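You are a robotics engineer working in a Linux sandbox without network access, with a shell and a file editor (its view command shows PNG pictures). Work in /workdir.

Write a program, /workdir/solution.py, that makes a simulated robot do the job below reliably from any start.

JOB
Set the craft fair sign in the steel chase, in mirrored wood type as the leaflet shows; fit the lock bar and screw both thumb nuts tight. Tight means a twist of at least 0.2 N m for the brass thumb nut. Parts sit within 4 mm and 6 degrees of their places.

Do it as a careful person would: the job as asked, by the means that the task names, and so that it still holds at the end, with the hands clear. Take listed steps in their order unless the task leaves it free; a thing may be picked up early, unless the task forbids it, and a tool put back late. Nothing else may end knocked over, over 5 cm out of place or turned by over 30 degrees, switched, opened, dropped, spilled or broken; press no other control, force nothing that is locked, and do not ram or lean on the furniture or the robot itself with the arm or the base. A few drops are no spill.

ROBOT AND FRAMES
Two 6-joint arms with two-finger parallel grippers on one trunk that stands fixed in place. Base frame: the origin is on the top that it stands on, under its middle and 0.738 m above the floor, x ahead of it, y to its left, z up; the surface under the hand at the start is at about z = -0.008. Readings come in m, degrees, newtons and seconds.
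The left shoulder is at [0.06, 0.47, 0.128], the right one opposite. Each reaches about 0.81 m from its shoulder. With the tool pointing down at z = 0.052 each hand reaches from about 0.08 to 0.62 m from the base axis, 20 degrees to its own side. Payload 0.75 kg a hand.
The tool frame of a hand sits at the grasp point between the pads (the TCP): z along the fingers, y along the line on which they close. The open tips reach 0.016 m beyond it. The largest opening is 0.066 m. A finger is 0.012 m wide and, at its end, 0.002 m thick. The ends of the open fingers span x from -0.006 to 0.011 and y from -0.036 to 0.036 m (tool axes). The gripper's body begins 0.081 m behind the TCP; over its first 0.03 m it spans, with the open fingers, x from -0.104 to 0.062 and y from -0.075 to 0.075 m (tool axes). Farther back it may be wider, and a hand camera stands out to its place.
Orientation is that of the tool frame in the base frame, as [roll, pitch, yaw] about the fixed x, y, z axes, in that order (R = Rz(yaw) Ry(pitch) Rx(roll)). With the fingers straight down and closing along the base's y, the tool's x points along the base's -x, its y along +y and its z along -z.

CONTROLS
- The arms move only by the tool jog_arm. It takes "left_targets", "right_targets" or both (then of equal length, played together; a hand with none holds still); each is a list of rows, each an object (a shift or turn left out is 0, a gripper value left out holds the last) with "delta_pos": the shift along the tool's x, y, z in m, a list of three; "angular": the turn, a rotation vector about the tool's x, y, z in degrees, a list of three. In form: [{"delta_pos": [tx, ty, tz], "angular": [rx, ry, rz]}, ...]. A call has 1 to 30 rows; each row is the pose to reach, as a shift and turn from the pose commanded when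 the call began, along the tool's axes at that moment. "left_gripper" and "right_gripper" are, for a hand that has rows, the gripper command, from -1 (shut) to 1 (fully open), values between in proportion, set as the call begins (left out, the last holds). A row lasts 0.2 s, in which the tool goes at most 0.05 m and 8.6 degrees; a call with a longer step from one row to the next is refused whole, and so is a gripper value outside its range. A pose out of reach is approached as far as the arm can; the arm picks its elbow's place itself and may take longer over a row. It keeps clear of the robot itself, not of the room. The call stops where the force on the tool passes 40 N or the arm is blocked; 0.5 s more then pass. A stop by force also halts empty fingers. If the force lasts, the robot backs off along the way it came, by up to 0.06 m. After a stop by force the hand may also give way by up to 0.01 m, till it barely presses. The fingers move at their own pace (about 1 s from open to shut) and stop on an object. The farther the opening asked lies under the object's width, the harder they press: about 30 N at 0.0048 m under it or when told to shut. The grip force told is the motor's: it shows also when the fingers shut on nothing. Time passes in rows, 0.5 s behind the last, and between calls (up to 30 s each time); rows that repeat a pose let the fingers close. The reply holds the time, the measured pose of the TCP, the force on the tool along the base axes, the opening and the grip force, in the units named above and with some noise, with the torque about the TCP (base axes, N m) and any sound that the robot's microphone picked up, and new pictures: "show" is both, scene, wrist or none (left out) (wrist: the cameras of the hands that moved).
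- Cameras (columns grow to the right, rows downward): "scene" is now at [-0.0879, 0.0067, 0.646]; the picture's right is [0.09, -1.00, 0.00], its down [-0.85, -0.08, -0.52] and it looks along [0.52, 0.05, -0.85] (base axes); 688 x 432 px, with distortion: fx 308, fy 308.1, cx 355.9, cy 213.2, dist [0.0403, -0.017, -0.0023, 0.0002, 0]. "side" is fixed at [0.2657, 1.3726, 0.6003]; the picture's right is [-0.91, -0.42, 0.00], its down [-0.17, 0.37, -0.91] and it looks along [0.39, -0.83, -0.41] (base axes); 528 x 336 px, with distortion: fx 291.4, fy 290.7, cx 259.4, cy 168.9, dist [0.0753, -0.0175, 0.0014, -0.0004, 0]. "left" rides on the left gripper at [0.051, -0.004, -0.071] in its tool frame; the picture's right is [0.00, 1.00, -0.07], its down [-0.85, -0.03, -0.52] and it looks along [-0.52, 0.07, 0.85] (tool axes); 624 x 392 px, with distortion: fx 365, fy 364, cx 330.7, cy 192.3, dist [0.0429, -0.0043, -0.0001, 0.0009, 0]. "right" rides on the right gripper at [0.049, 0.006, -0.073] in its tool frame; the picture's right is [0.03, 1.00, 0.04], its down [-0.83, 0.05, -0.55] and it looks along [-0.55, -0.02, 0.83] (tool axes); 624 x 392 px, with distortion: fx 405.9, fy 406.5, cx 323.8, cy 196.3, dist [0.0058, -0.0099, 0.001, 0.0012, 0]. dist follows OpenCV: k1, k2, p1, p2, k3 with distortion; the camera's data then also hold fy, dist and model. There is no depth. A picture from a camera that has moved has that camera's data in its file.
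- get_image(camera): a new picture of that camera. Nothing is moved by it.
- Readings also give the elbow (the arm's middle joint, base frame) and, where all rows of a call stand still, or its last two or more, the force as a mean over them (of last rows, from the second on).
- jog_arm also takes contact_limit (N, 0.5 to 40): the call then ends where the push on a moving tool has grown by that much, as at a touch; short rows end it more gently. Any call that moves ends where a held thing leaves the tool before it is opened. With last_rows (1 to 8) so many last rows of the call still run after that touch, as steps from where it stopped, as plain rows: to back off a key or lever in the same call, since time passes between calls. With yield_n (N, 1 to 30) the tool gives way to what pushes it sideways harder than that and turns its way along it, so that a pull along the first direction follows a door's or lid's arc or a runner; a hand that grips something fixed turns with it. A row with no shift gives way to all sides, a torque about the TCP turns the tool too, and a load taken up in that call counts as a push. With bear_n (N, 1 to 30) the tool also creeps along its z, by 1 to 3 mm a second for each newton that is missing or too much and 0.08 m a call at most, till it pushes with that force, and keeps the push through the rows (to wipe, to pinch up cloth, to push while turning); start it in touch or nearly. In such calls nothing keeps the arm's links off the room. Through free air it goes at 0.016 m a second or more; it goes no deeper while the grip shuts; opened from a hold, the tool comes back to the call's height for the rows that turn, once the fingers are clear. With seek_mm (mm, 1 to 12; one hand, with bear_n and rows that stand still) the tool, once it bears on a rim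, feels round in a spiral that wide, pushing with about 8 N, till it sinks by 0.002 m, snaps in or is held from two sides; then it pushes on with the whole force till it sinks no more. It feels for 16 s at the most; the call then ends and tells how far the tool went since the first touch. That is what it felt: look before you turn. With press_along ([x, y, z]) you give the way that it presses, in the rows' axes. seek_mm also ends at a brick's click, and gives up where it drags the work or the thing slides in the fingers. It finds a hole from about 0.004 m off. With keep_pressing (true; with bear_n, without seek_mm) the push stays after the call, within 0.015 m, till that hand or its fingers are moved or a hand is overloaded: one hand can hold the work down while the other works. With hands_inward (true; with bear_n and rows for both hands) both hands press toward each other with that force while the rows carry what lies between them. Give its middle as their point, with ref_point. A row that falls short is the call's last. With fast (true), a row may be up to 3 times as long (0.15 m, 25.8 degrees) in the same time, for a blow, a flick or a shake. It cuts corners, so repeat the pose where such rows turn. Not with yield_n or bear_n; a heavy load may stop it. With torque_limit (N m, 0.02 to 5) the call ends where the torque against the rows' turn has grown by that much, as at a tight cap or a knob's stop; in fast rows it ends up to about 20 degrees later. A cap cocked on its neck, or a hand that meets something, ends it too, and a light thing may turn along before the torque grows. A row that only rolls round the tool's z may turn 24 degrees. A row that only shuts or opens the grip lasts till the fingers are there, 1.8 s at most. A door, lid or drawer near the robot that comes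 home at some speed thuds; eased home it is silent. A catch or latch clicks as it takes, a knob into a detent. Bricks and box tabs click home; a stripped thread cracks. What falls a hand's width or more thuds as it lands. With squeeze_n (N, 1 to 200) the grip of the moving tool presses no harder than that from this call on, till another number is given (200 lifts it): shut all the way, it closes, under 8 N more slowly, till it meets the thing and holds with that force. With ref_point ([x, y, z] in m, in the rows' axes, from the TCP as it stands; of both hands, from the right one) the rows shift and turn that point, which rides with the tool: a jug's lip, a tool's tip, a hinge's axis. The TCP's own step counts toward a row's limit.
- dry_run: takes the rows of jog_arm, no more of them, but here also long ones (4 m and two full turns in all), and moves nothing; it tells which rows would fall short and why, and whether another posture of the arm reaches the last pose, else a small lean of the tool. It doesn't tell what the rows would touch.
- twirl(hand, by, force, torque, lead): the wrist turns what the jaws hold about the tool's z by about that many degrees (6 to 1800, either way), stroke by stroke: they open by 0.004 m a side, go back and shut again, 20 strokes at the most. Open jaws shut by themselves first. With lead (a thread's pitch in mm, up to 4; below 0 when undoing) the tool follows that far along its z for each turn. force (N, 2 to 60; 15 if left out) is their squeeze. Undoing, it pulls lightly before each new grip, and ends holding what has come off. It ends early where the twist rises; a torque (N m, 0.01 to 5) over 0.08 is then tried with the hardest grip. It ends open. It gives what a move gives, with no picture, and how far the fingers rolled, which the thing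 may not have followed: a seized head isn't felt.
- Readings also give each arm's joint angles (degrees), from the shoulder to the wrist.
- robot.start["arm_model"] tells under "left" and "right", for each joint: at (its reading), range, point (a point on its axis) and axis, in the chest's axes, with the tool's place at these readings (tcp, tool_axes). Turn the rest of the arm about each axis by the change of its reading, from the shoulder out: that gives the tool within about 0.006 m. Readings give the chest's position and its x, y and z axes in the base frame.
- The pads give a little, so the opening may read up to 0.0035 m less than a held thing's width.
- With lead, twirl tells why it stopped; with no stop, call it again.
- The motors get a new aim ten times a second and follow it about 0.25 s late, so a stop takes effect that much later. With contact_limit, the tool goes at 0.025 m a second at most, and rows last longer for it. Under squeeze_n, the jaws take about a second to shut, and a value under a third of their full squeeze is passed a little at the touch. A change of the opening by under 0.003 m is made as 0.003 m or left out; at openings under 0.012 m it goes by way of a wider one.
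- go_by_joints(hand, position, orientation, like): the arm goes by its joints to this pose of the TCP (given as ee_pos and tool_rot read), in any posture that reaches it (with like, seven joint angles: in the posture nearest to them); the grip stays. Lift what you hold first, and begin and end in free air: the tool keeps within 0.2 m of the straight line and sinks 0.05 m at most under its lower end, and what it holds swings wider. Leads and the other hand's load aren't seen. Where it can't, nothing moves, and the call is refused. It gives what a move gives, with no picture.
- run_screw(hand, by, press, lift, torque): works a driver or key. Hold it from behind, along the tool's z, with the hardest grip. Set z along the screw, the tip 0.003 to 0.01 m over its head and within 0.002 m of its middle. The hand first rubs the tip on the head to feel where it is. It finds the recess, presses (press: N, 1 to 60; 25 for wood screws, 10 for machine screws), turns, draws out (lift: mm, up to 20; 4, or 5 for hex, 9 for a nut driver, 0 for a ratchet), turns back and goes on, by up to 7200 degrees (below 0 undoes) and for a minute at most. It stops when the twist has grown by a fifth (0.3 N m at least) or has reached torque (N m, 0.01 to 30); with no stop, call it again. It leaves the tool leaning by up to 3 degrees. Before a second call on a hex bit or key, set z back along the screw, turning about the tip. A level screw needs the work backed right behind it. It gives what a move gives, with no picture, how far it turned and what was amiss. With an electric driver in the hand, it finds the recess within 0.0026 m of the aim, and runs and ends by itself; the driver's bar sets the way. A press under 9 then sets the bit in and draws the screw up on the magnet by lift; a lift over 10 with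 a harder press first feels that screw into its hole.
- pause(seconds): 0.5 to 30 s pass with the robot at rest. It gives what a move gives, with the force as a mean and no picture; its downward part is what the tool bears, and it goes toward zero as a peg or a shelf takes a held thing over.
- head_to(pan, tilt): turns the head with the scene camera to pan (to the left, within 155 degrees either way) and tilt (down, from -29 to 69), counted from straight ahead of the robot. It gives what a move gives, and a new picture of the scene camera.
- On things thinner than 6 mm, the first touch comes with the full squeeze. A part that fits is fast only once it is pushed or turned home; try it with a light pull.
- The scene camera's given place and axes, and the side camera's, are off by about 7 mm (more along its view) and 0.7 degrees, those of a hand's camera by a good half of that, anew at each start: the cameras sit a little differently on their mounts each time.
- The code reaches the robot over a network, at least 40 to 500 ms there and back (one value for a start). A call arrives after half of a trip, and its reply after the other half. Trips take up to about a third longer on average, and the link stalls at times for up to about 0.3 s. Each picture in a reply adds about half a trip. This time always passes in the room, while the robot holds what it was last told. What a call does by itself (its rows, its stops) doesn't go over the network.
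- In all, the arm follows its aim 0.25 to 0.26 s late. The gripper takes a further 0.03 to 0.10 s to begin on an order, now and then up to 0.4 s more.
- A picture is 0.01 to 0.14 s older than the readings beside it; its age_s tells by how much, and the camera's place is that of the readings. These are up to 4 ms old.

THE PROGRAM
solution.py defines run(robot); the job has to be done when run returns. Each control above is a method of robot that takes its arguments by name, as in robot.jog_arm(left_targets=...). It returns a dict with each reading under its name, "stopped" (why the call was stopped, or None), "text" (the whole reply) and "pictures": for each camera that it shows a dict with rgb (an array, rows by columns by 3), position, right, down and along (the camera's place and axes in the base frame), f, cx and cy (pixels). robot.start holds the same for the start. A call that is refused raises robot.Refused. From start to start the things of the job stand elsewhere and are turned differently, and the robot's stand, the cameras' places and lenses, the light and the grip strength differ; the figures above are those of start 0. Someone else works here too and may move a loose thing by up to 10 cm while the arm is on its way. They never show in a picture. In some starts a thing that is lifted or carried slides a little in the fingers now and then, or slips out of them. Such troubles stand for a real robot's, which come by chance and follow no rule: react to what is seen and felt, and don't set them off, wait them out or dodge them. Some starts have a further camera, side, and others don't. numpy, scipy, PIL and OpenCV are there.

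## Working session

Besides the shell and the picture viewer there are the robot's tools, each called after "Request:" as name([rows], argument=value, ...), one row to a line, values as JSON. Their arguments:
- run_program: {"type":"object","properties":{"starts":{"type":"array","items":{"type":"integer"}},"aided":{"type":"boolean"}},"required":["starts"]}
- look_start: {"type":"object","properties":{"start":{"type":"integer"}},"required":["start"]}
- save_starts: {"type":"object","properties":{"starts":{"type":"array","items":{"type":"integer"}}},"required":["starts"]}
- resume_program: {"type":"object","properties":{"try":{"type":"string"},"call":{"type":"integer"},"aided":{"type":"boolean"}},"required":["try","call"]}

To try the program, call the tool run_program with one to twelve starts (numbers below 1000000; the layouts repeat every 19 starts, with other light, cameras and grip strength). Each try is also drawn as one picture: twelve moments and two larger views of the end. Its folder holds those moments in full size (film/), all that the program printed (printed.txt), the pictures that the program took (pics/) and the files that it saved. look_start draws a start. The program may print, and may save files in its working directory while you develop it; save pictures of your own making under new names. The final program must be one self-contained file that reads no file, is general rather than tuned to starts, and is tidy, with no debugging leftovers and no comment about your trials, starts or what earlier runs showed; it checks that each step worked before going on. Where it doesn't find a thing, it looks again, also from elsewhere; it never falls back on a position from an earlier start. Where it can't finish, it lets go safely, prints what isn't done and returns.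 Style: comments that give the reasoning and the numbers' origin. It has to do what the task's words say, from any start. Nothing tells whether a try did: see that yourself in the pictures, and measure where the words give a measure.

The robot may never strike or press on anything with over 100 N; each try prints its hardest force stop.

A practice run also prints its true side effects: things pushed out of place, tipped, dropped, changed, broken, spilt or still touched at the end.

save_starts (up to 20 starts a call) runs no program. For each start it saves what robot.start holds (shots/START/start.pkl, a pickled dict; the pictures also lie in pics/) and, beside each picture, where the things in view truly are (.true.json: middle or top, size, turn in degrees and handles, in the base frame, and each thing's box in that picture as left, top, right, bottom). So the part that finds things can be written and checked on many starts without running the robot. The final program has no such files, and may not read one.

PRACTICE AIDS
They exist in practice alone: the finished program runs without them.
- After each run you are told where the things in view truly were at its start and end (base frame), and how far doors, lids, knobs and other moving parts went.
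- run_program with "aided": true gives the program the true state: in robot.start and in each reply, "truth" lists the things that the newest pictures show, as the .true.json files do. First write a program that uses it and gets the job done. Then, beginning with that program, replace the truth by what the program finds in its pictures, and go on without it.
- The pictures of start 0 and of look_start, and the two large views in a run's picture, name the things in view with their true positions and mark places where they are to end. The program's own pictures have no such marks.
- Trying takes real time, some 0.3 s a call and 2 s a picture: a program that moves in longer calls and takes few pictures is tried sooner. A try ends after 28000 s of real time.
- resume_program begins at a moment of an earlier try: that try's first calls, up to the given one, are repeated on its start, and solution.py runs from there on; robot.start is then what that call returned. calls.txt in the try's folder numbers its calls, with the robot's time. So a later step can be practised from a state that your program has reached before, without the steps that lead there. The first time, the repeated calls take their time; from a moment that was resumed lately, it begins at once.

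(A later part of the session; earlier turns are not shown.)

Request:
run_program(starts=[760000,760001,760002,760003,760004,760005,760006,760007,760008,760009,760010,760011])

```text
start 760000: the program ran to its end; ended at 1498 s after 597 calls; force stops 0; side effects: none; picture: runs/047_start760000/film.png
truly, at the start (base frame, m): steel type chase middle [0.293, 0.107, 0.019], turned -95.0 degrees; letter r block middle [0.242, -0.282, 0.014], turned -111.0 degrees; letter i block middle [0.227, 0.447, 0.014], turned 150.0 degrees; letter a block middle [0.252, 0.326, 0.014], turned 113.0 degrees; letter f block middle [0.289, 0.484, 0.014], turned -124.0 degrees; flower block middle [0.127, -0.255, 0.002], turned -179.0 degrees; letter t block middle [0.463, 0.319, 0.014], turned -149.0 degrees; letter f block middle [0.302, -0.243, 0.014], turned 4.0 degrees; letter a block middle [0.29, -0.303, 0.014], turned 163.0 degrees; letter r block middle [0.157, -0.16, 0.014], turned 175.0 degrees; letter c block middle [0.285, 0.404, 0.014], turned 121.0 degrees; lock bar middle [0.205, 0.084, 0.009], turned 88.0 degrees; brass thumb nut middle [0.452, 0.265, 0.011], turned -48.0 degrees; brass thumb nut middle [0.44, -0.063, 0.011], turned 66.0 degrees; purple t-shirt middle [0.282, -0.485, 0.024], its own corners (two of the hem, then the upper outer ends) [[0.194, -0.489, -0.007], [0.269, -0.479, -0.007], [0.323, -0.587, -0.007], [0.227, -0.407, -0.007]], the middle of its top edge [0.368, -0.516, -0.007], 21% lying open; blue work board middle [0.339, 0.077, -0.002], turned -93.0 degrees
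truly, at the end (base frame, m): steel type chase middle [0.292, 0.107, 0.019], turned -95.0 degrees; letter r block middle [0.288, 0.023, 0.024], turned -96.0 degrees; letter i block middle [0.304, 0.194, 0.024], turned -95.0 degrees; letter a block middle [0.302, 0.174, 0.024], turned -95.0 degrees; letter f block middle [0.3, 0.15, 0.024], turned -95.0 degrees; flower block middle [0.298, 0.124, 0.024], turned -95.0 degrees; letter t block middle [0.295, 0.097, 0.024], turned -95.0 degrees; letter f block middle [0.294, 0.075, 0.024], turned -95.0 degrees; letter a block middle [0.291, 0.05, 0.024], turned -96.0 degrees; letter r block middle [0.306, 0.214, 0.024], turned -95.0 degrees; letter c block middle [0.286, -0.002, 0.024], turned -95.0 degrees; lock bar middle [0.268, 0.109, 0.018], turned 85.0 degrees; brass thumb nut middle [0.283, 0.269, 0.032], turned -16.0 degrees; brass thumb nut middle [0.254, -0.051, 0.032], turned -77.0 degrees; purple t-shirt middle [0.282, -0.485, 0.024], its own corners (two of the hem, then the upper outer ends) [[0.194, -0.489, -0.007], [0.269, -0.479, -0.007], [0.323, -0.587, -0.007], [0.227, -0.407, -0.007]], the middle of its top edge [0.368, -0.516, -0.007], 21% lying open; blue work board middle [0.339, 0.077, -0.002], turned -93.0 degrees
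The sign is set, the lock bar is on and both thumb nuts are tight.

start 760001: the program ran to its end; ended at 1769 s after 647 calls; force stops 0; side effects: none; picture: runs/047_start760001/film.png
truly, at the start (base frame, m): steel type chase middle [0.307, 0.083, 0.018], turned -91.0 degrees; letter r block middle [0.375, -0.123, 0.014], turned -23.0 degrees; letter i block middle [0.199, 0.376, 0.014], turned 68.0 degrees; letter a block middle [0.196, -0.189, 0.014], turned 30.0 degrees; letter f block middle [0.353, 0.392, 0.014], turned 100.0 degrees; flower block middle [0.422, -0.247, 0.014], turned -135.0 degrees; letter t block middle [0.318, 0.327, 0.014], turned 100.0 degrees; letter f block middle [0.366, -0.201, 0.014], turned 6.0 degrees; letter a block middle [0.127, 0.273, 0.002], turned -29.0 degrees; letter r block middle [0.299, 0.371, 0.014], turned 75.0 degrees; letter c block middle [0.297, -0.323, 0.014], turned -74.0 degrees; lock bar middle [0.21, 0.091, 0.008], turned 92.0 degrees; brass thumb nut middle [0.46, 0.127, 0.01], turned 13.0 degrees; brass thumb nut middle [0.387, 0.131, 0.01], turned 48.0 degrees; purple t-shirt middle [0.318, -0.481, 0.023], its own corners (two of the hem, then the upper outer ends) [[0.23, -0.489, -0.008], [0.305, -0.476, -0.008], [0.363, -0.581, -0.008], [0.26, -0.406, -0.008]], the middle of its top edge [0.405, -0.508, -0.007], 21% lying open; blue work board middle [0.351, 0.082, -0.003], turned -91.0 degrees
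truly, at the end (base frame, m): steel type chase middle [0.307, 0.084, 0.018], turned -91.0 degrees; letter r block middle [0.31, 0.002, 0.023], turned -91.0 degrees; letter i block middle [0.312, 0.171, 0.023], turned -91.0 degrees; letter a block middle [0.31, 0.029, 0.023], turned -91.0 degrees; letter f block middle [0.311, 0.126, 0.023], turned -91.0 degrees; flower block middle [0.311, 0.1, 0.023], turned -91.0 degrees; letter t block middle [0.311, 0.074, 0.023], turned -91.0 degrees; letter f block middle [0.31, 0.053, 0.023], turned -91.0 degrees; letter a block middle [0.312, 0.151, 0.023], turned -91.0 degrees; letter r block middle [0.312, 0.191, 0.023], turned -91.0 degrees; letter c block middle [0.309, -0.024, 0.023], turned -91.0 degrees; lock bar middle [0.283, 0.083, 0.018], turned 89.0 degrees; brass thumb nut middle [0.281, -0.075, 0.031], turned -50.0 degrees; brass thumb nut middle [0.285, 0.243, 0.031], turned 166.0 degrees; purple t-shirt middle [0.318, -0.481, 0.023], its own corners (two of the hem, then the upper outer ends) [[0.23, -0.489, -0.008], [0.305, -0.476, -0.008], [0.363, -0.581, -0.008], [0.26, -0.406, -0.008]], the middle of its top edge [0.405, -0.508, -0.007], 21% lying open; blue work board middle [0.351, 0.083, -0.003], turned -91.0 degrees
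The sign is set, the lock bar is on and both thumb nuts are tight.

start 760002: the program ran to its end; ended at 1675 s after 652 calls; force stops 0; side effects: none; picture: runs/047_start760002/film.png
truly, at the start (base frame, m): steel type chase middle [0.316, 0.048, 0.027], turned -86.0 degrees; letter r block middle [0.223, 0.291, 0.022], turned -33.0 degrees; letter i block middle [0.175, 0.337, 0.017], turned -91.0 degrees; letter a block middle [0.276, -0.209, 0.022], turned -179.0 degrees; letter f block middle [0.275, 0.284, 0.022], turned 58.0 degrees; flower block middle [0.303, -0.314, 0.022], turned 146.0 degrees; letter t block middle [0.354, 0.435, 0.022], turned 56.0 degrees; letter f block middle [0.41, -0.268, 0.022], turned -6.0 degrees; letter a block middle [0.392, -0.207, 0.022], turned 164.0 degrees; letter r block middle [0.166, -0.031, 0.01], turned 174.0 degrees; letter c block middle [0.275, 0.408, 0.022], turned -108.0 degrees; lock bar middle [0.22, 0.055, 0.017], turned -91.0 degrees; brass thumb nut middle [0.43, -0.002, 0.019], turned 78.0 degrees; brass thumb nut middle [0.443, 0.034, 0.019], turned -40.0 degrees; blue work board middle [0.355, 0.062, 0.005], turned -90.0 degrees; typesetting leaflet middle [0.667, 0.029, 0.132], turned -90.0 degrees
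truly, at the end (base frame, m): steel type chase middle [0.316, 0.048, 0.027], turned -86.0 degrees; letter r block middle [0.312, 0.159, 0.032], turned -86.0 degrees; letter i block middle [0.314, 0.139, 0.032], turned 94.0 degrees; letter a block middle [0.315, 0.118, 0.032], turned -86.0 degrees; letter f block middle [0.317, 0.093, 0.032], turned -86.0 degrees; flower block middle [0.319, 0.067, 0.032], turned -86.0 degrees; letter t block middle [0.32, 0.04, 0.032], turned -86.0 degrees; letter f block middle [0.322, 0.018, 0.032], turned -86.0 degrees; letter a block middle [0.324, -0.007, 0.032], turned -86.0 degrees; letter r block middle [0.326, -0.035, 0.032], turned -86.0 degrees; letter c block middle [0.328, -0.062, 0.032], turned -86.0 degrees; lock bar middle [0.292, 0.046, 0.027], turned -86.0 degrees; brass thumb nut middle [0.28, 0.21, 0.04], turned -51.0 degrees; brass thumb nut middle [0.217, -0.026, 0.023], turned -31.0 degrees; purple t-shirt middle [0.343, -0.482, 0.032], its own corners (two of the hem, then the upper outer ends) [[0.256, -0.492, 0.001], [0.33, -0.477, 0.001], [0.392, -0.58, 0.0], [0.283, -0.408, 0.0]], the middle of its top edge [0.431, -0.506, 0.001], 21% lying open; blue work board middle [0.356, 0.062, 0.005], turned -90.0 degrees
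Not done: no hand can take the thumb nut where it lies. 0 of 10 blocks are not set, the lock bar is on, and 1 of 2 thumb nuts are not tight.

start 760003: the program ran to its end; ended at 1551 s after 613 calls; force stops 0; side effects: none; picture: runs/047_start760003/film.png
truly, at the start (base frame, m): steel type chase middle [0.295, 0.097, 0.026], turned -90.0 degrees; letter r block middle [0.205, 0.397, 0.021], turned 74.0 degrees; letter i block middle [0.223, 0.443, 0.021], turned -157.0 degrees; letter a block middle [0.331, -0.151, 0.021], turned -171.0 degrees; letter f block middle [0.455, 0.318, 0.021], turned -165.0 degrees; flower block middle [0.332, -0.33, 0.021], turned -66.0 degrees; letter t block middle [0.271, -0.299, 0.021], turned 109.0 degrees; letter f block middle [0.193, 0.299, 0.021], turned -128.0 degrees; letter a block middle [0.318, 0.496, 0.021], turned -80.0 degrees; letter r block middle [0.268, -0.176, 0.021], turned -91.0 degrees; letter c block middle [0.318, -0.254, 0.021], turned 1.0 degrees; lock bar middle [0.2, 0.038, 0.016], turned 90.0 degrees; brass thumb nut middle [0.456, 0.171, 0.018], turned -130.0 degrees; brass thumb nut middle [0.476, 0.007, 0.018], turned 148.0 degrees; blue work board middle [0.339, 0.096, 0.004], turned -90.0 degrees; purple t-shirt middle [0.308, -0.468, 0.031], its own corners (two of the hem, then the upper outer ends) [[0.221, -0.476, 0.0], [0.295, -0.462, 0.0], [0.354, -0.567, -0.001], [0.25, -0.392, -0.001]], the middle of its top edge [0.396, -0.494, 0.0], 21% lying open
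truly, at the end (base frame, m): steel type chase middle [0.295, 0.096, 0.026], turned -91.0 degrees; letter r block middle [0.301, 0.206, 0.031], turned -91.0 degrees; letter i block middle [0.3, 0.186, 0.031], turned -91.0 degrees; letter a block middle [0.3, 0.165, 0.031], turned -91.0 degrees; letter f block middle [0.299, 0.065, 0.031], turned -91.0 degrees; flower block middle [0.3, 0.114, 0.031], turned 89.0 degrees; letter t block middle [0.299, 0.087, 0.031], turned -91.0 degrees; letter f block middle [0.3, 0.14, 0.031], turned -91.0 degrees; letter a block middle [0.299, 0.041, 0.031], turned -91.0 degrees; letter r block middle [0.299, 0.013, 0.031], turned -91.0 degrees; letter c block middle [0.298, -0.012, 0.031], turned -91.0 degrees; lock bar middle [0.27, 0.097, 0.025], turned 89.0 degrees; brass thumb nut middle [0.273, 0.26, 0.039], turned -75.0 degrees; brass thumb nut middle [0.269, -0.067, 0.039], turned -68.0 degrees; purple t-shirt middle [0.308, -0.468, 0.031], its own corners (two of the hem, then the upper outer ends) [[0.221, -0.476, 0.0], [0.295, -0.462, 0.0], [0.354, -0.567, -0.001], [0.25, -0.392, -0.001]], the middle of its top edge [0.396, -0.494, 0.0], 21% lying open; blue work board middle [0.339, 0.096, 0.004], turned -91.0 degrees
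The sign is set, the lock bar is on and both thumb nuts are tight.

start 760004: the program ran to its end; ended at 1324 s after 536 calls; force stops 0; side effects: none; picture: runs/047_start760004/film.png
truly, at the start (base frame, m): steel type chase middle [0.317, 0.069, 0.018], turned -91.0 degrees; letter r block middle [0.304, 0.354, 0.014], turned -48.0 degrees; letter i block middle [0.23, 0.475, 0.014], turned -144.0 degrees; letter a block middle [0.302, -0.167, 0.014], turned -71.0 degrees; letter f block middle [0.397, 0.376, 0.014], turned -174.0 degrees; flower block middle [0.399, -0.156, 0.014], turned -19.0 degrees; letter t block middle [0.236, 0.283, 0.014], turned -80.0 degrees; letter f block middle [0.28, -0.258, 0.014], turned 0.0 degrees; letter a block middle [0.297, 0.47, 0.014], turned -75.0 degrees; letter r block middle [0.377, -0.255, 0.014], turned 78.0 degrees; letter c block middle [0.325, -0.322, 0.014], turned 92.0 degrees; lock bar middle [0.218, -0.019, 0.008], turned -91.0 degrees; brass thumb nut middle [0.501, 0.189, 0.01], turned 70.0 degrees; brass thumb nut middle [0.46, 0.021, 0.01], turned 100.0 degrees; blue work board middle [0.361, 0.068, -0.003], turned -91.0 degrees; typesetting leaflet middle [0.66, 0.023, 0.123], turned -92.0 degrees
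truly, at the end (base frame, m): steel type chase middle [0.317, 0.069, 0.018], turned -91.0 degrees; letter r block middle [0.323, 0.179, 0.023], turned -91.0 degrees; letter i block middle [0.323, 0.159, 0.023], turned -91.0 degrees; letter a block middle [0.322, 0.138, 0.023], turned -91.0 degrees; flower block middle [0.321, 0.087, 0.023], turned -91.0 degrees; letter t block middle [0.321, 0.06, 0.023], turned -91.0 degrees; letter f block middle [0.32, 0.038, 0.023], turned -91.0 degrees; letter a block middle [0.32, 0.014, 0.023], turned -91.0 degrees; letter r block middle [0.319, -0.014, 0.023], turned -91.0 degrees; letter c block middle [0.319, -0.04, 0.023], turned -91.0 degrees; lock bar middle [0.293, 0.069, 0.018], turned -91.0 degrees; brass thumb nut middle [0.295, 0.233, 0.031], turned 156.0 degrees; brass thumb nut middle [0.289, -0.094, 0.031], turned -16.0 degrees; purple t-shirt middle [0.324, -0.495, 0.023], its own corners (two of the hem, then the upper outer ends) [[0.237, -0.502, -0.008], [0.311, -0.49, -0.008], [0.369, -0.595, -0.008], [0.266, -0.419, -0.008]], the middle of its top edge [0.411, -0.523, -0.008], 21% lying open; blue work board middle [0.361, 0.068, -0.003], turned -91.0 degrees
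The sign is set, the lock bar is on and both thumb nuts are tight.

start 760005: the program ran to its end; ended at 1398 s after 592 calls; force stops 0; side effects: none; picture: runs/047_start760005/film.png
truly, at the start (base frame, m): steel type chase middle [0.323, 0.083, 0.027], turned 86.0 degrees; letter r block middle [0.397, -0.177, 0.022], turned 127.0 degrees; letter i block middle [0.317, 0.313, 0.022], turned -90.0 degrees; letter a block middle [0.236, -0.125, 0.022], turned -151.0 degrees; letter f block middle [0.39, 0.424, 0.022], turned -37.0 degrees; flower block middle [0.213, -0.238, 0.022], turned 177.0 degrees; letter t block middle [0.26, 0.478, 0.022], turned 13.0 degrees; letter f block middle [0.319, -0.325, 0.022], turned -58.0 degrees; letter a block middle [0.395, -0.282, 0.022], turned 8.0 degrees; letter r block middle [0.359, 0.499, 0.022], turned -109.0 degrees; letter c block middle [0.199, 0.306, 0.01], turned -150.0 degrees; lock bar middle [0.246, 0.106, 0.017], turned 88.0 degrees; brass thumb nut middle [0.433, -0.08, 0.019], turned 168.0 degrees; brass thumb nut middle [0.453, 0.129, 0.019], turned -14.0 degrees; blue work board middle [0.381, 0.1, 0.005], turned -93.0 degrees; typesetting leaflet middle [0.676, 0.088, 0.131], turned -90.0 degrees
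truly, at the end (base frame, m): steel type chase middle [0.323, 0.083, 0.027], turned 86.0 degrees; letter r block middle [0.311, -0.031, 0.032], turned 86.0 degrees; letter i block middle [0.312, -0.009, 0.032], turned -94.0 degrees; letter a block middle [0.314, 0.013, 0.032], turned 86.0 degrees; letter f block middle [0.321, 0.117, 0.032], turned 86.0 degrees; flower block middle [0.318, 0.066, 0.032], turned 86.0 degrees; letter t block middle [0.32, 0.094, 0.032], turned 86.0 degrees; letter f block middle [0.316, 0.039, 0.032], turned 86.0 degrees; letter a block middle [0.323, 0.143, 0.032], turned 86.0 degrees; letter r block middle [0.325, 0.171, 0.032], turned 86.0 degrees; letter c block middle [0.327, 0.198, 0.032], turned 86.0 degrees; lock bar middle [0.349, 0.082, 0.026], turned 86.0 degrees; brass thumb nut middle [0.337, -0.088, 0.04], turned 50.0 degrees; brass thumb nut middle [0.36, 0.251, 0.04], turned -62.0 degrees; purple t-shirt middle [0.324, -0.474, 0.031], its own corners (two of the hem, then the upper outer ends) [[0.236, -0.479, 0.0], [0.311, -0.469, 0.0], [0.366, -0.575, 0.0], [0.268, -0.397, 0.0]], the middle of its top edge [0.41, -0.504, 0.0], 21% lying open; blue work board middle [0.381, 0.1, 0.005], turned -93.0 degrees
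The sign is set, the lock bar is on and both thumb nuts are tight.

start 760006: the program ran to its end; ended at 1546 s after 594 calls; force stops 0; side effects: none; picture: runs/047_start760006/film.png
truly, at the start (base frame, m): steel type chase middle [0.329, 0.096, 0.027], turned -93.0 degrees; letter r block middle [0.295, -0.231, 0.022], turned 12.0 degrees; letter i block middle [0.197, 0.501, 0.022], turned 80.0 degrees; letter a block middle [0.241, -0.319, 0.022], turned 53.0 degrees; letter f block middle [0.361, 0.499, 0.022], turned -91.0 degrees; flower block middle [0.348, -0.228, 0.022], turned 149.0 degrees; letter t block middle [0.189, 0.306, 0.022], turned -36.0 degrees; letter f block middle [0.314, 0.468, 0.022], turned 82.0 degrees; letter a block middle [0.251, 0.412, 0.022], turned -145.0 degrees; letter r block middle [0.163, -0.202, 0.012], turned -126.0 degrees; letter c block middle [0.378, -0.295, 0.022], turned 44.0 degrees; lock bar middle [0.226, 0.097, 0.017], turned 93.0 degrees; brass thumb nut middle [0.436, -0.073, 0.019], turned -91.0 degrees; brass thumb nut middle [0.463, 0.095, 0.019], turned 165.0 degrees; blue work board middle [0.361, 0.101, 0.005], turned -88.0 degrees; typesetting leaflet middle [0.654, 0.087, 0.132], turned -91.0 degrees
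truly, at the end (base frame, m): steel type chase middle [0.329, 0.097, 0.027], turned -93.0 degrees; letter r block middle [0.339, 0.206, 0.032], turned -93.0 degrees; letter i block middle [0.338, 0.186, 0.032], turned -93.0 degrees; letter a block middle [0.329, 0.041, 0.032], turned -93.0 degrees; letter f block middle [0.331, 0.066, 0.032], turned -93.0 degrees; flower block middle [0.334, 0.114, 0.032], turned 87.0 degrees; letter t block middle [0.332, 0.087, 0.032], turned -93.0 degrees; letter f block middle [0.335, 0.141, 0.032], turned -93.0 degrees; letter a block middle [0.337, 0.165, 0.032], turned -93.0 degrees; letter r block middle [0.328, 0.013, 0.032], turned -93.0 degrees; letter c block middle [0.327, -0.012, 0.032], turned -93.0 degrees; lock bar middle [0.304, 0.099, 0.026], turned 87.0 degrees; brass thumb nut middle [0.295, -0.065, 0.039], turned 51.0 degrees; brass thumb nut middle [0.313, 0.261, 0.039], turned -169.0 degrees; purple t-shirt middle [0.352, -0.464, 0.031], its own corners (two of the hem, then the upper outer ends) [[0.265, -0.475, 0.0], [0.339, -0.459, 0.0], [0.402, -0.561, 0.0], [0.291, -0.39, 0.0]], the middle of its top edge [0.441, -0.487, 0.001], 21% lying open; blue work board middle [0.361, 0.101, 0.005], turned -88.0 degrees
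The sign is set, the lock bar is on and both thumb nuts are tight.

start 760007: the program ran to its end; ended at 1791 s after 666 calls; force stops 0; side effects: none; picture: runs/047_start760007/film.png
truly, at the start (base frame, m): steel type chase middle [0.295, 0.036, 0.022], turned -92.0 degrees; letter r block middle [0.292, -0.238, 0.017], turned -112.0 degrees; letter i block middle [0.298, 0.421, 0.017], turned 105.0 degrees; letter a block middle [0.401, -0.216, 0.017], turned -112.0 degrees; letter f block middle [0.41, 0.352, 0.017], turned -82.0 degrees; flower block middle [0.259, 0.447, 0.017], turned -69.0 degrees; letter t block middle [0.225, 0.383, 0.017], turned 46.0 degrees; letter f block middle [0.154, -0.06, 0.011], turned -91.0 degrees; letter a block middle [0.29, -0.356, 0.017], turned -85.0 degrees; letter r block middle [0.361, -0.326, 0.017], turned -106.0 degrees; letter c block middle [0.298, 0.301, 0.017], turned 88.0 degrees; lock bar middle [0.213, 0.041, 0.011], turned 92.0 degrees; brass thumb nut middle [0.416, -0.084, 0.013], turned 40.0 degrees; brass thumb nut middle [0.466, 0.125, 0.013], turned -126.0 degrees; blue work board middle [0.339, 0.035, 0.0], turned -92.0 degrees; typesetting leaflet middle [0.636, 0.024, 0.126], turned -92.0 degrees
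truly, at the end (base frame, m): steel type chase middle [0.294, 0.037, 0.022], turned -92.0 degrees; letter r block middle [0.302, 0.148, 0.026], turned -92.0 degrees; letter i block middle [0.301, 0.128, 0.026], turned -92.0 degrees; letter a block middle [0.3, 0.107, 0.026], turned -92.0 degrees; letter f block middle [0.297, 0.006, 0.026], turned -92.0 degrees; flower block middle [0.299, 0.055, 0.026], turned -92.0 degrees; letter t block middle [0.298, 0.028, 0.026], turned -92.0 degrees; letter f block middle [0.3, 0.082, 0.026], turned -92.0 degrees; letter a block middle [0.297, -0.019, 0.026], turned -92.0 degrees; letter r block middle [0.296, -0.047, 0.026], turned -92.0 degrees; letter c block middle [0.295, -0.075, 0.026], turned -92.0 degrees; lock bar middle [0.269, 0.038, 0.021], turned 88.0 degrees; brass thumb nut middle [0.265, -0.128, 0.034], turned -2.0 degrees; brass thumb nut middle [0.275, 0.203, 0.034], turned -149.0 degrees; purple t-shirt middle [0.297, -0.503, 0.026], its own corners (two of the hem, then the upper outer ends) [[0.21, -0.509, -0.005], [0.284, -0.497, -0.005], [0.34, -0.604, -0.005], [0.24, -0.426, -0.005]], the middle of its top edge [0.384, -0.532, -0.005], 21% lying open
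The sign is set, the lock bar is on and both thumb nuts are tight.

start 760008: the program ran to its end; ended at 1445 s after 602 calls; force stops 0; side effects: none; picture: runs/047_start760008/film.png
truly, at the start (base frame, m): steel type chase middle [0.327, 0.098, 0.024], turned -80.0 degrees; letter r block middle [0.296, -0.289, 0.019], turned 30.0 degrees; letter i block middle [0.311, 0.464, 0.019], turned 122.0 degrees; letter a block middle [0.387, -0.253, 0.019], turned -33.0 degrees; letter f block middle [0.403, 0.388, 0.019], turned 134.0 degrees; flower block middle [0.211, -0.247, 0.019], turned -52.0 degrees; letter t block middle [0.234, 0.495, 0.019], turned 80.0 degrees; letter f block middle [0.395, -0.185, 0.019], turned 74.0 degrees; letter a block middle [0.228, 0.317, 0.019], turned 59.0 degrees; letter r block middle [0.273, -0.223, 0.019], turned 30.0 degrees; letter c block middle [0.262, 0.377, 0.019], turned 28.0 degrees; lock bar middle [0.238, 0.082, 0.013], turned 94.0 degrees; brass thumb nut middle [0.402, 0.159, 0.015], turned -52.0 degrees; brass thumb nut middle [0.474, -0.062, 0.015], turned 122.0 degrees; blue work board middle [0.359, 0.092, 0.001], turned -89.0 degrees; typesetting leaflet middle [0.668, 0.068, 0.128], turned -91.0 degrees
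truly, at the end (base frame, m): steel type chase middle [0.326, 0.098, 0.024], turned -80.0 degrees; letter r block middle [0.346, 0.014, 0.029], turned -80.0 degrees; letter i block middle [0.314, 0.191, 0.029], turned 100.0 degrees; letter a block middle [0.341, 0.042, 0.029], turned -80.0 degrees; letter f block middle [0.322, 0.144, 0.029], turned -80.0 degrees; flower block middle [0.327, 0.117, 0.029], turned -80.0 degrees; letter t block middle [0.332, 0.09, 0.029], turned -80.0 degrees; letter f block middle [0.336, 0.067, 0.029], turned -80.0 degrees; letter a block middle [0.318, 0.17, 0.029], turned -80.0 degrees; letter r block middle [0.31, 0.212, 0.029], turned -80.0 degrees; letter c block middle [0.351, -0.014, 0.029], turned -80.0 degrees; lock bar middle [0.301, 0.093, 0.023], turned 100.0 degrees; brass thumb nut middle [0.271, 0.261, 0.037], turned 60.0 degrees; brass thumb nut middle [0.332, -0.074, 0.037], turned -19.0 degrees; purple t-shirt middle [0.347, -0.474, 0.028], its own corners (two of the hem, then the upper outer ends) [[0.26, -0.484, -0.003], [0.334, -0.469, -0.003], [0.396, -0.572, -0.004], [0.287, -0.4, -0.004]], the middle of its top edge [0.436, -0.498, -0.003], 21% lying open; blue work board middle [0.359, 0.093, 0.001], turned -89.0 degrees
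The sign is set, the lock bar is on and both thumb nuts are tight.

start 760009: the program ran to its end; ended at 1410 s after 586 calls; force stops 0; side effects: none; picture: runs/047_start760009/film.png
truly, at the start (base frame, m): steel type chase middle [0.312, 0.051, 0.024], turned -93.0 degrees; letter r block middle [0.373, -0.331, 0.02], turned 65.0 degrees; letter i block middle [0.267, 0.473, 0.02], turned -125.0 degrees; letter a block middle [0.193, -0.328, 0.02], turned 32.0 degrees; letter f block middle [0.347, 0.364, 0.02], turned -69.0 degrees; flower block middle [0.357, 0.46, 0.02], turned -43.0 degrees; letter t block middle [0.281, 0.333, 0.02], turned -42.0 degrees; letter f block middle [0.337, -0.237, 0.02], turned -32.0 degrees; letter a block middle [0.402, -0.265, 0.02], turned -165.0 degrees; letter r block middle [0.228, -0.172, 0.02], turned -78.0 degrees; letter c block middle [0.226, 0.384, 0.02], turned -85.0 degrees; lock bar middle [0.222, 0.081, 0.014], turned 94.0 degrees; brass thumb nut middle [0.458, 0.175, 0.016], turned -93.0 degrees; brass thumb nut middle [0.386, -0.05, 0.016], turned -139.0 degrees; blue work board middle [0.356, 0.049, 0.003], turned -93.0 degrees; typesetting leaflet middle [0.656, 0.023, 0.129], turned -92.0 degrees
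truly, at the end (base frame, m): steel type chase middle [0.312, 0.051, 0.024], turned -93.0 degrees; letter r block middle [0.311, -0.031, 0.029], turned -93.0 degrees; letter i block middle [0.32, 0.14, 0.029], turned 87.0 degrees; letter a block middle [0.313, -0.004, 0.029], turned -93.0 degrees; letter f block middle [0.318, 0.095, 0.029], turned -93.0 degrees; flower block middle [0.317, 0.069, 0.029], turned 87.0 degrees; letter t block middle [0.315, 0.042, 0.029], turned -93.0 degrees; letter f block middle [0.314, 0.021, 0.029], turned -93.0 degrees; letter a block middle [0.319, 0.119, 0.029], turned -93.0 degrees; letter r block middle [0.321, 0.16, 0.029], turned -93.0 degrees; letter c block middle [0.31, -0.058, 0.029], turned -93.0 degrees; lock bar middle [0.287, 0.053, 0.024], turned 87.0 degrees; brass thumb nut middle [0.296, 0.214, 0.037], turned 52.0 degrees; brass thumb nut middle [0.279, -0.109, 0.037], turned 5.0 degrees; purple t-shirt middle [0.302, -0.513, 0.029], its own corners (two of the hem, then the upper outer ends) [[0.215, -0.517, -0.002], [0.289, -0.507, -0.002], [0.344, -0.614, -0.002], [0.247, -0.435, -0.002]], the middle of its top edge [0.389, -0.542, -0.002], 21% lying open; yellow round brick middle [0.276, 0.407, -0.18], turned 87.0 degrees
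The sign is set, the lock bar is on and both thumb nuts are tight.

start 760010: the program ran to its end; ended at 1817 s after 709 calls; force stops 0; side effects: none; picture: runs/047_start760010/film.png
truly, at the start (base frame, m): steel type chase middle [0.324, 0.176, 0.024], turned -94.0 degrees; letter r block middle [0.352, -0.18, 0.019], turned 86.0 degrees; letter i block middle [0.215, 0.567, 0.019], turned -149.0 degrees; letter a block middle [0.399, -0.202, 0.019], turned 158.0 degrees; letter f block middle [0.329, 0.547, 0.019], turned -79.0 degrees; flower block middle [0.327, -0.284, 0.015], turned 16.0 degrees; letter t block middle [0.234, -0.255, 0.019], turned -76.0 degrees; letter f block middle [0.27, 0.426, 0.019], turned -174.0 degrees; letter a block middle [0.213, 0.496, 0.019], turned 1.0 degrees; letter r block middle [0.308, -0.09, 0.019], turned 33.0 degrees; letter c block middle [0.207, 0.43, 0.019], turned 87.0 degrees; lock bar middle [0.175, 0.155, 0.006], turned -90.0 degrees; brass thumb nut middle [0.504, 0.108, 0.015], turned -137.0 degrees; brass thumb nut middle [0.46, -0.031, 0.015], turned -67.0 degrees; blue work board middle [0.367, 0.158, 0.001], turned -90.0 degrees; purple t-shirt middle [0.341, -0.406, 0.028], its own corners (two of the hem, then the upper outer ends) [[0.254, -0.415, -0.004], [0.328, -0.401, -0.003], [0.388, -0.505, -0.004], [0.282, -0.331, -0.004]], the middle of its top edge [0.429, -0.431, -0.003], 21% lying open
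truly, at the end (base frame, m): steel type chase middle [0.324, 0.177, 0.024], turned -94.0 degrees; letter r block middle [0.322, 0.09, 0.029], turned -94.0 degrees; letter i block middle [0.335, 0.271, 0.029], turned -94.0 degrees; letter a block middle [0.324, 0.119, 0.029], turned -94.0 degrees; letter f block middle [0.326, 0.145, 0.029], turned -94.0 degrees; flower block middle [0.33, 0.196, 0.029], turned 86.0 degrees; letter t block middle [0.328, 0.168, 0.029], turned -94.0 degrees; letter f block middle [0.331, 0.223, 0.029], turned -94.0 degrees; letter a block middle [0.333, 0.249, 0.029], turned -94.0 degrees; letter r block middle [0.336, 0.292, 0.029], turned -94.0 degrees; letter c block middle [0.321, 0.062, 0.029], turned -94.0 degrees; lock bar middle [0.298, 0.178, 0.023], turned 86.0 degrees; brass thumb nut middle [0.31, 0.35, 0.037], turned -66.0 degrees; brass thumb nut middle [0.287, 0.008, 0.037], turned -72.0 degrees; purple t-shirt middle [0.341, -0.406, 0.028], its own corners (two of the hem, then the upper outer ends) [[0.254, -0.414, -0.004], [0.328, -0.401, -0.003], [0.388, -0.505, -0.004], [0.282, -0.331, -0.004]], the middle of its top edge [0.429, -0.431, -0.003], 21% lying open; blue work board middle [0.366, 0.159, 0.001], turned -90.0 degrees
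The sign is set, the lock bar is on and both thumb nuts are tight.

start 760011: the program ran to its end; ended at 1529 s after 594 calls; force stops 0; side effects: none; picture: runs/047_start760011/film.png
truly, at the start (base frame, m): steel type chase middle [0.328, 0.039, 0.023], turned -96.0 degrees; letter r block middle [0.339, -0.314, 0.018], turned 142.0 degrees; letter i block middle [0.303, 0.457, 0.018], turned 32.0 degrees; letter a block middle [0.194, -0.262, 0.018], turned -173.0 degrees; letter f block middle [0.532, 0.269, 0.018], turned 41.0 degrees; flower block middle [0.196, -0.365, 0.018], turned -106.0 degrees; letter t block middle [0.163, 0.25, 0.006], turned 21.0 degrees; letter f block middle [0.231, -0.311, 0.018], turned 19.0 degrees; letter a block middle [0.365, 0.272, 0.018], turned 30.0 degrees; letter r block middle [0.314, -0.361, 0.018], turned 7.0 degrees; letter c block middle [0.273, 0.277, 0.018], turned 170.0 degrees; lock bar middle [0.249, 0.029, 0.013], turned 83.0 degrees; brass thumb nut middle [0.481, -0.067, 0.015], turned -167.0 degrees; brass thumb nut middle [0.43, 0.073, 0.015], turned 57.0 degrees; blue work board middle [0.371, 0.035, 0.001], turned -96.0 degrees; purple t-shirt middle [0.282, -0.527, 0.028], its own corners (two of the hem, then the upper outer ends) [[0.194, -0.526, -0.003], [0.269, -0.521, -0.003], [0.317, -0.631, -0.004], [0.231, -0.446, -0.004]], the middle of its top edge [0.366, -0.563, -0.003], 21% lying open
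truly, at the end (base frame, m): steel type chase middle [0.328, 0.039, 0.023], turned -96.0 degrees; letter r block middle [0.343, 0.15, 0.028], turned -96.0 degrees; letter i block middle [0.341, 0.129, 0.028], turned 84.0 degrees; letter a block middle [0.327, -0.017, 0.028], turned -96.0 degrees; letter f block middle [0.336, 0.084, 0.028], turned -96.0 degrees; flower block middle [0.333, 0.057, 0.028], turned 84.0 degrees; letter t block middle [0.331, 0.03, 0.028], turned -96.0 degrees; letter f block middle [0.329, 0.008, 0.028], turned -96.0 degrees; letter a block middle [0.339, 0.108, 0.028], turned -96.0 degrees; letter r block middle [0.324, -0.044, 0.028], turned -96.0 degrees; letter c block middle [0.321, -0.072, 0.028], turned -96.0 degrees; lock bar middle [0.303, 0.042, 0.023], turned 84.0 degrees; brass thumb nut middle [0.287, -0.122, 0.036], turned -59.0 degrees; brass thumb nut middle [0.319, 0.206, 0.036], turned 121.0 degrees; purple t-shirt middle [0.282, -0.527, 0.028], its own corners (two of the hem, then the upper outer ends) [[0.194, -0.526, -0.003], [0.269, -0.521, -0.003], [0.317, -0.631, -0.004], [0.231, -0.446, -0.004]], the middle of its top edge [0.366, -0.563, -0.003], 21% lying open; yellow round brick middle [0.325, 0.433, -0.181], turned 86.0 degrees
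The sign is set, the lock bar is on and both thumb nuts are tight.
```

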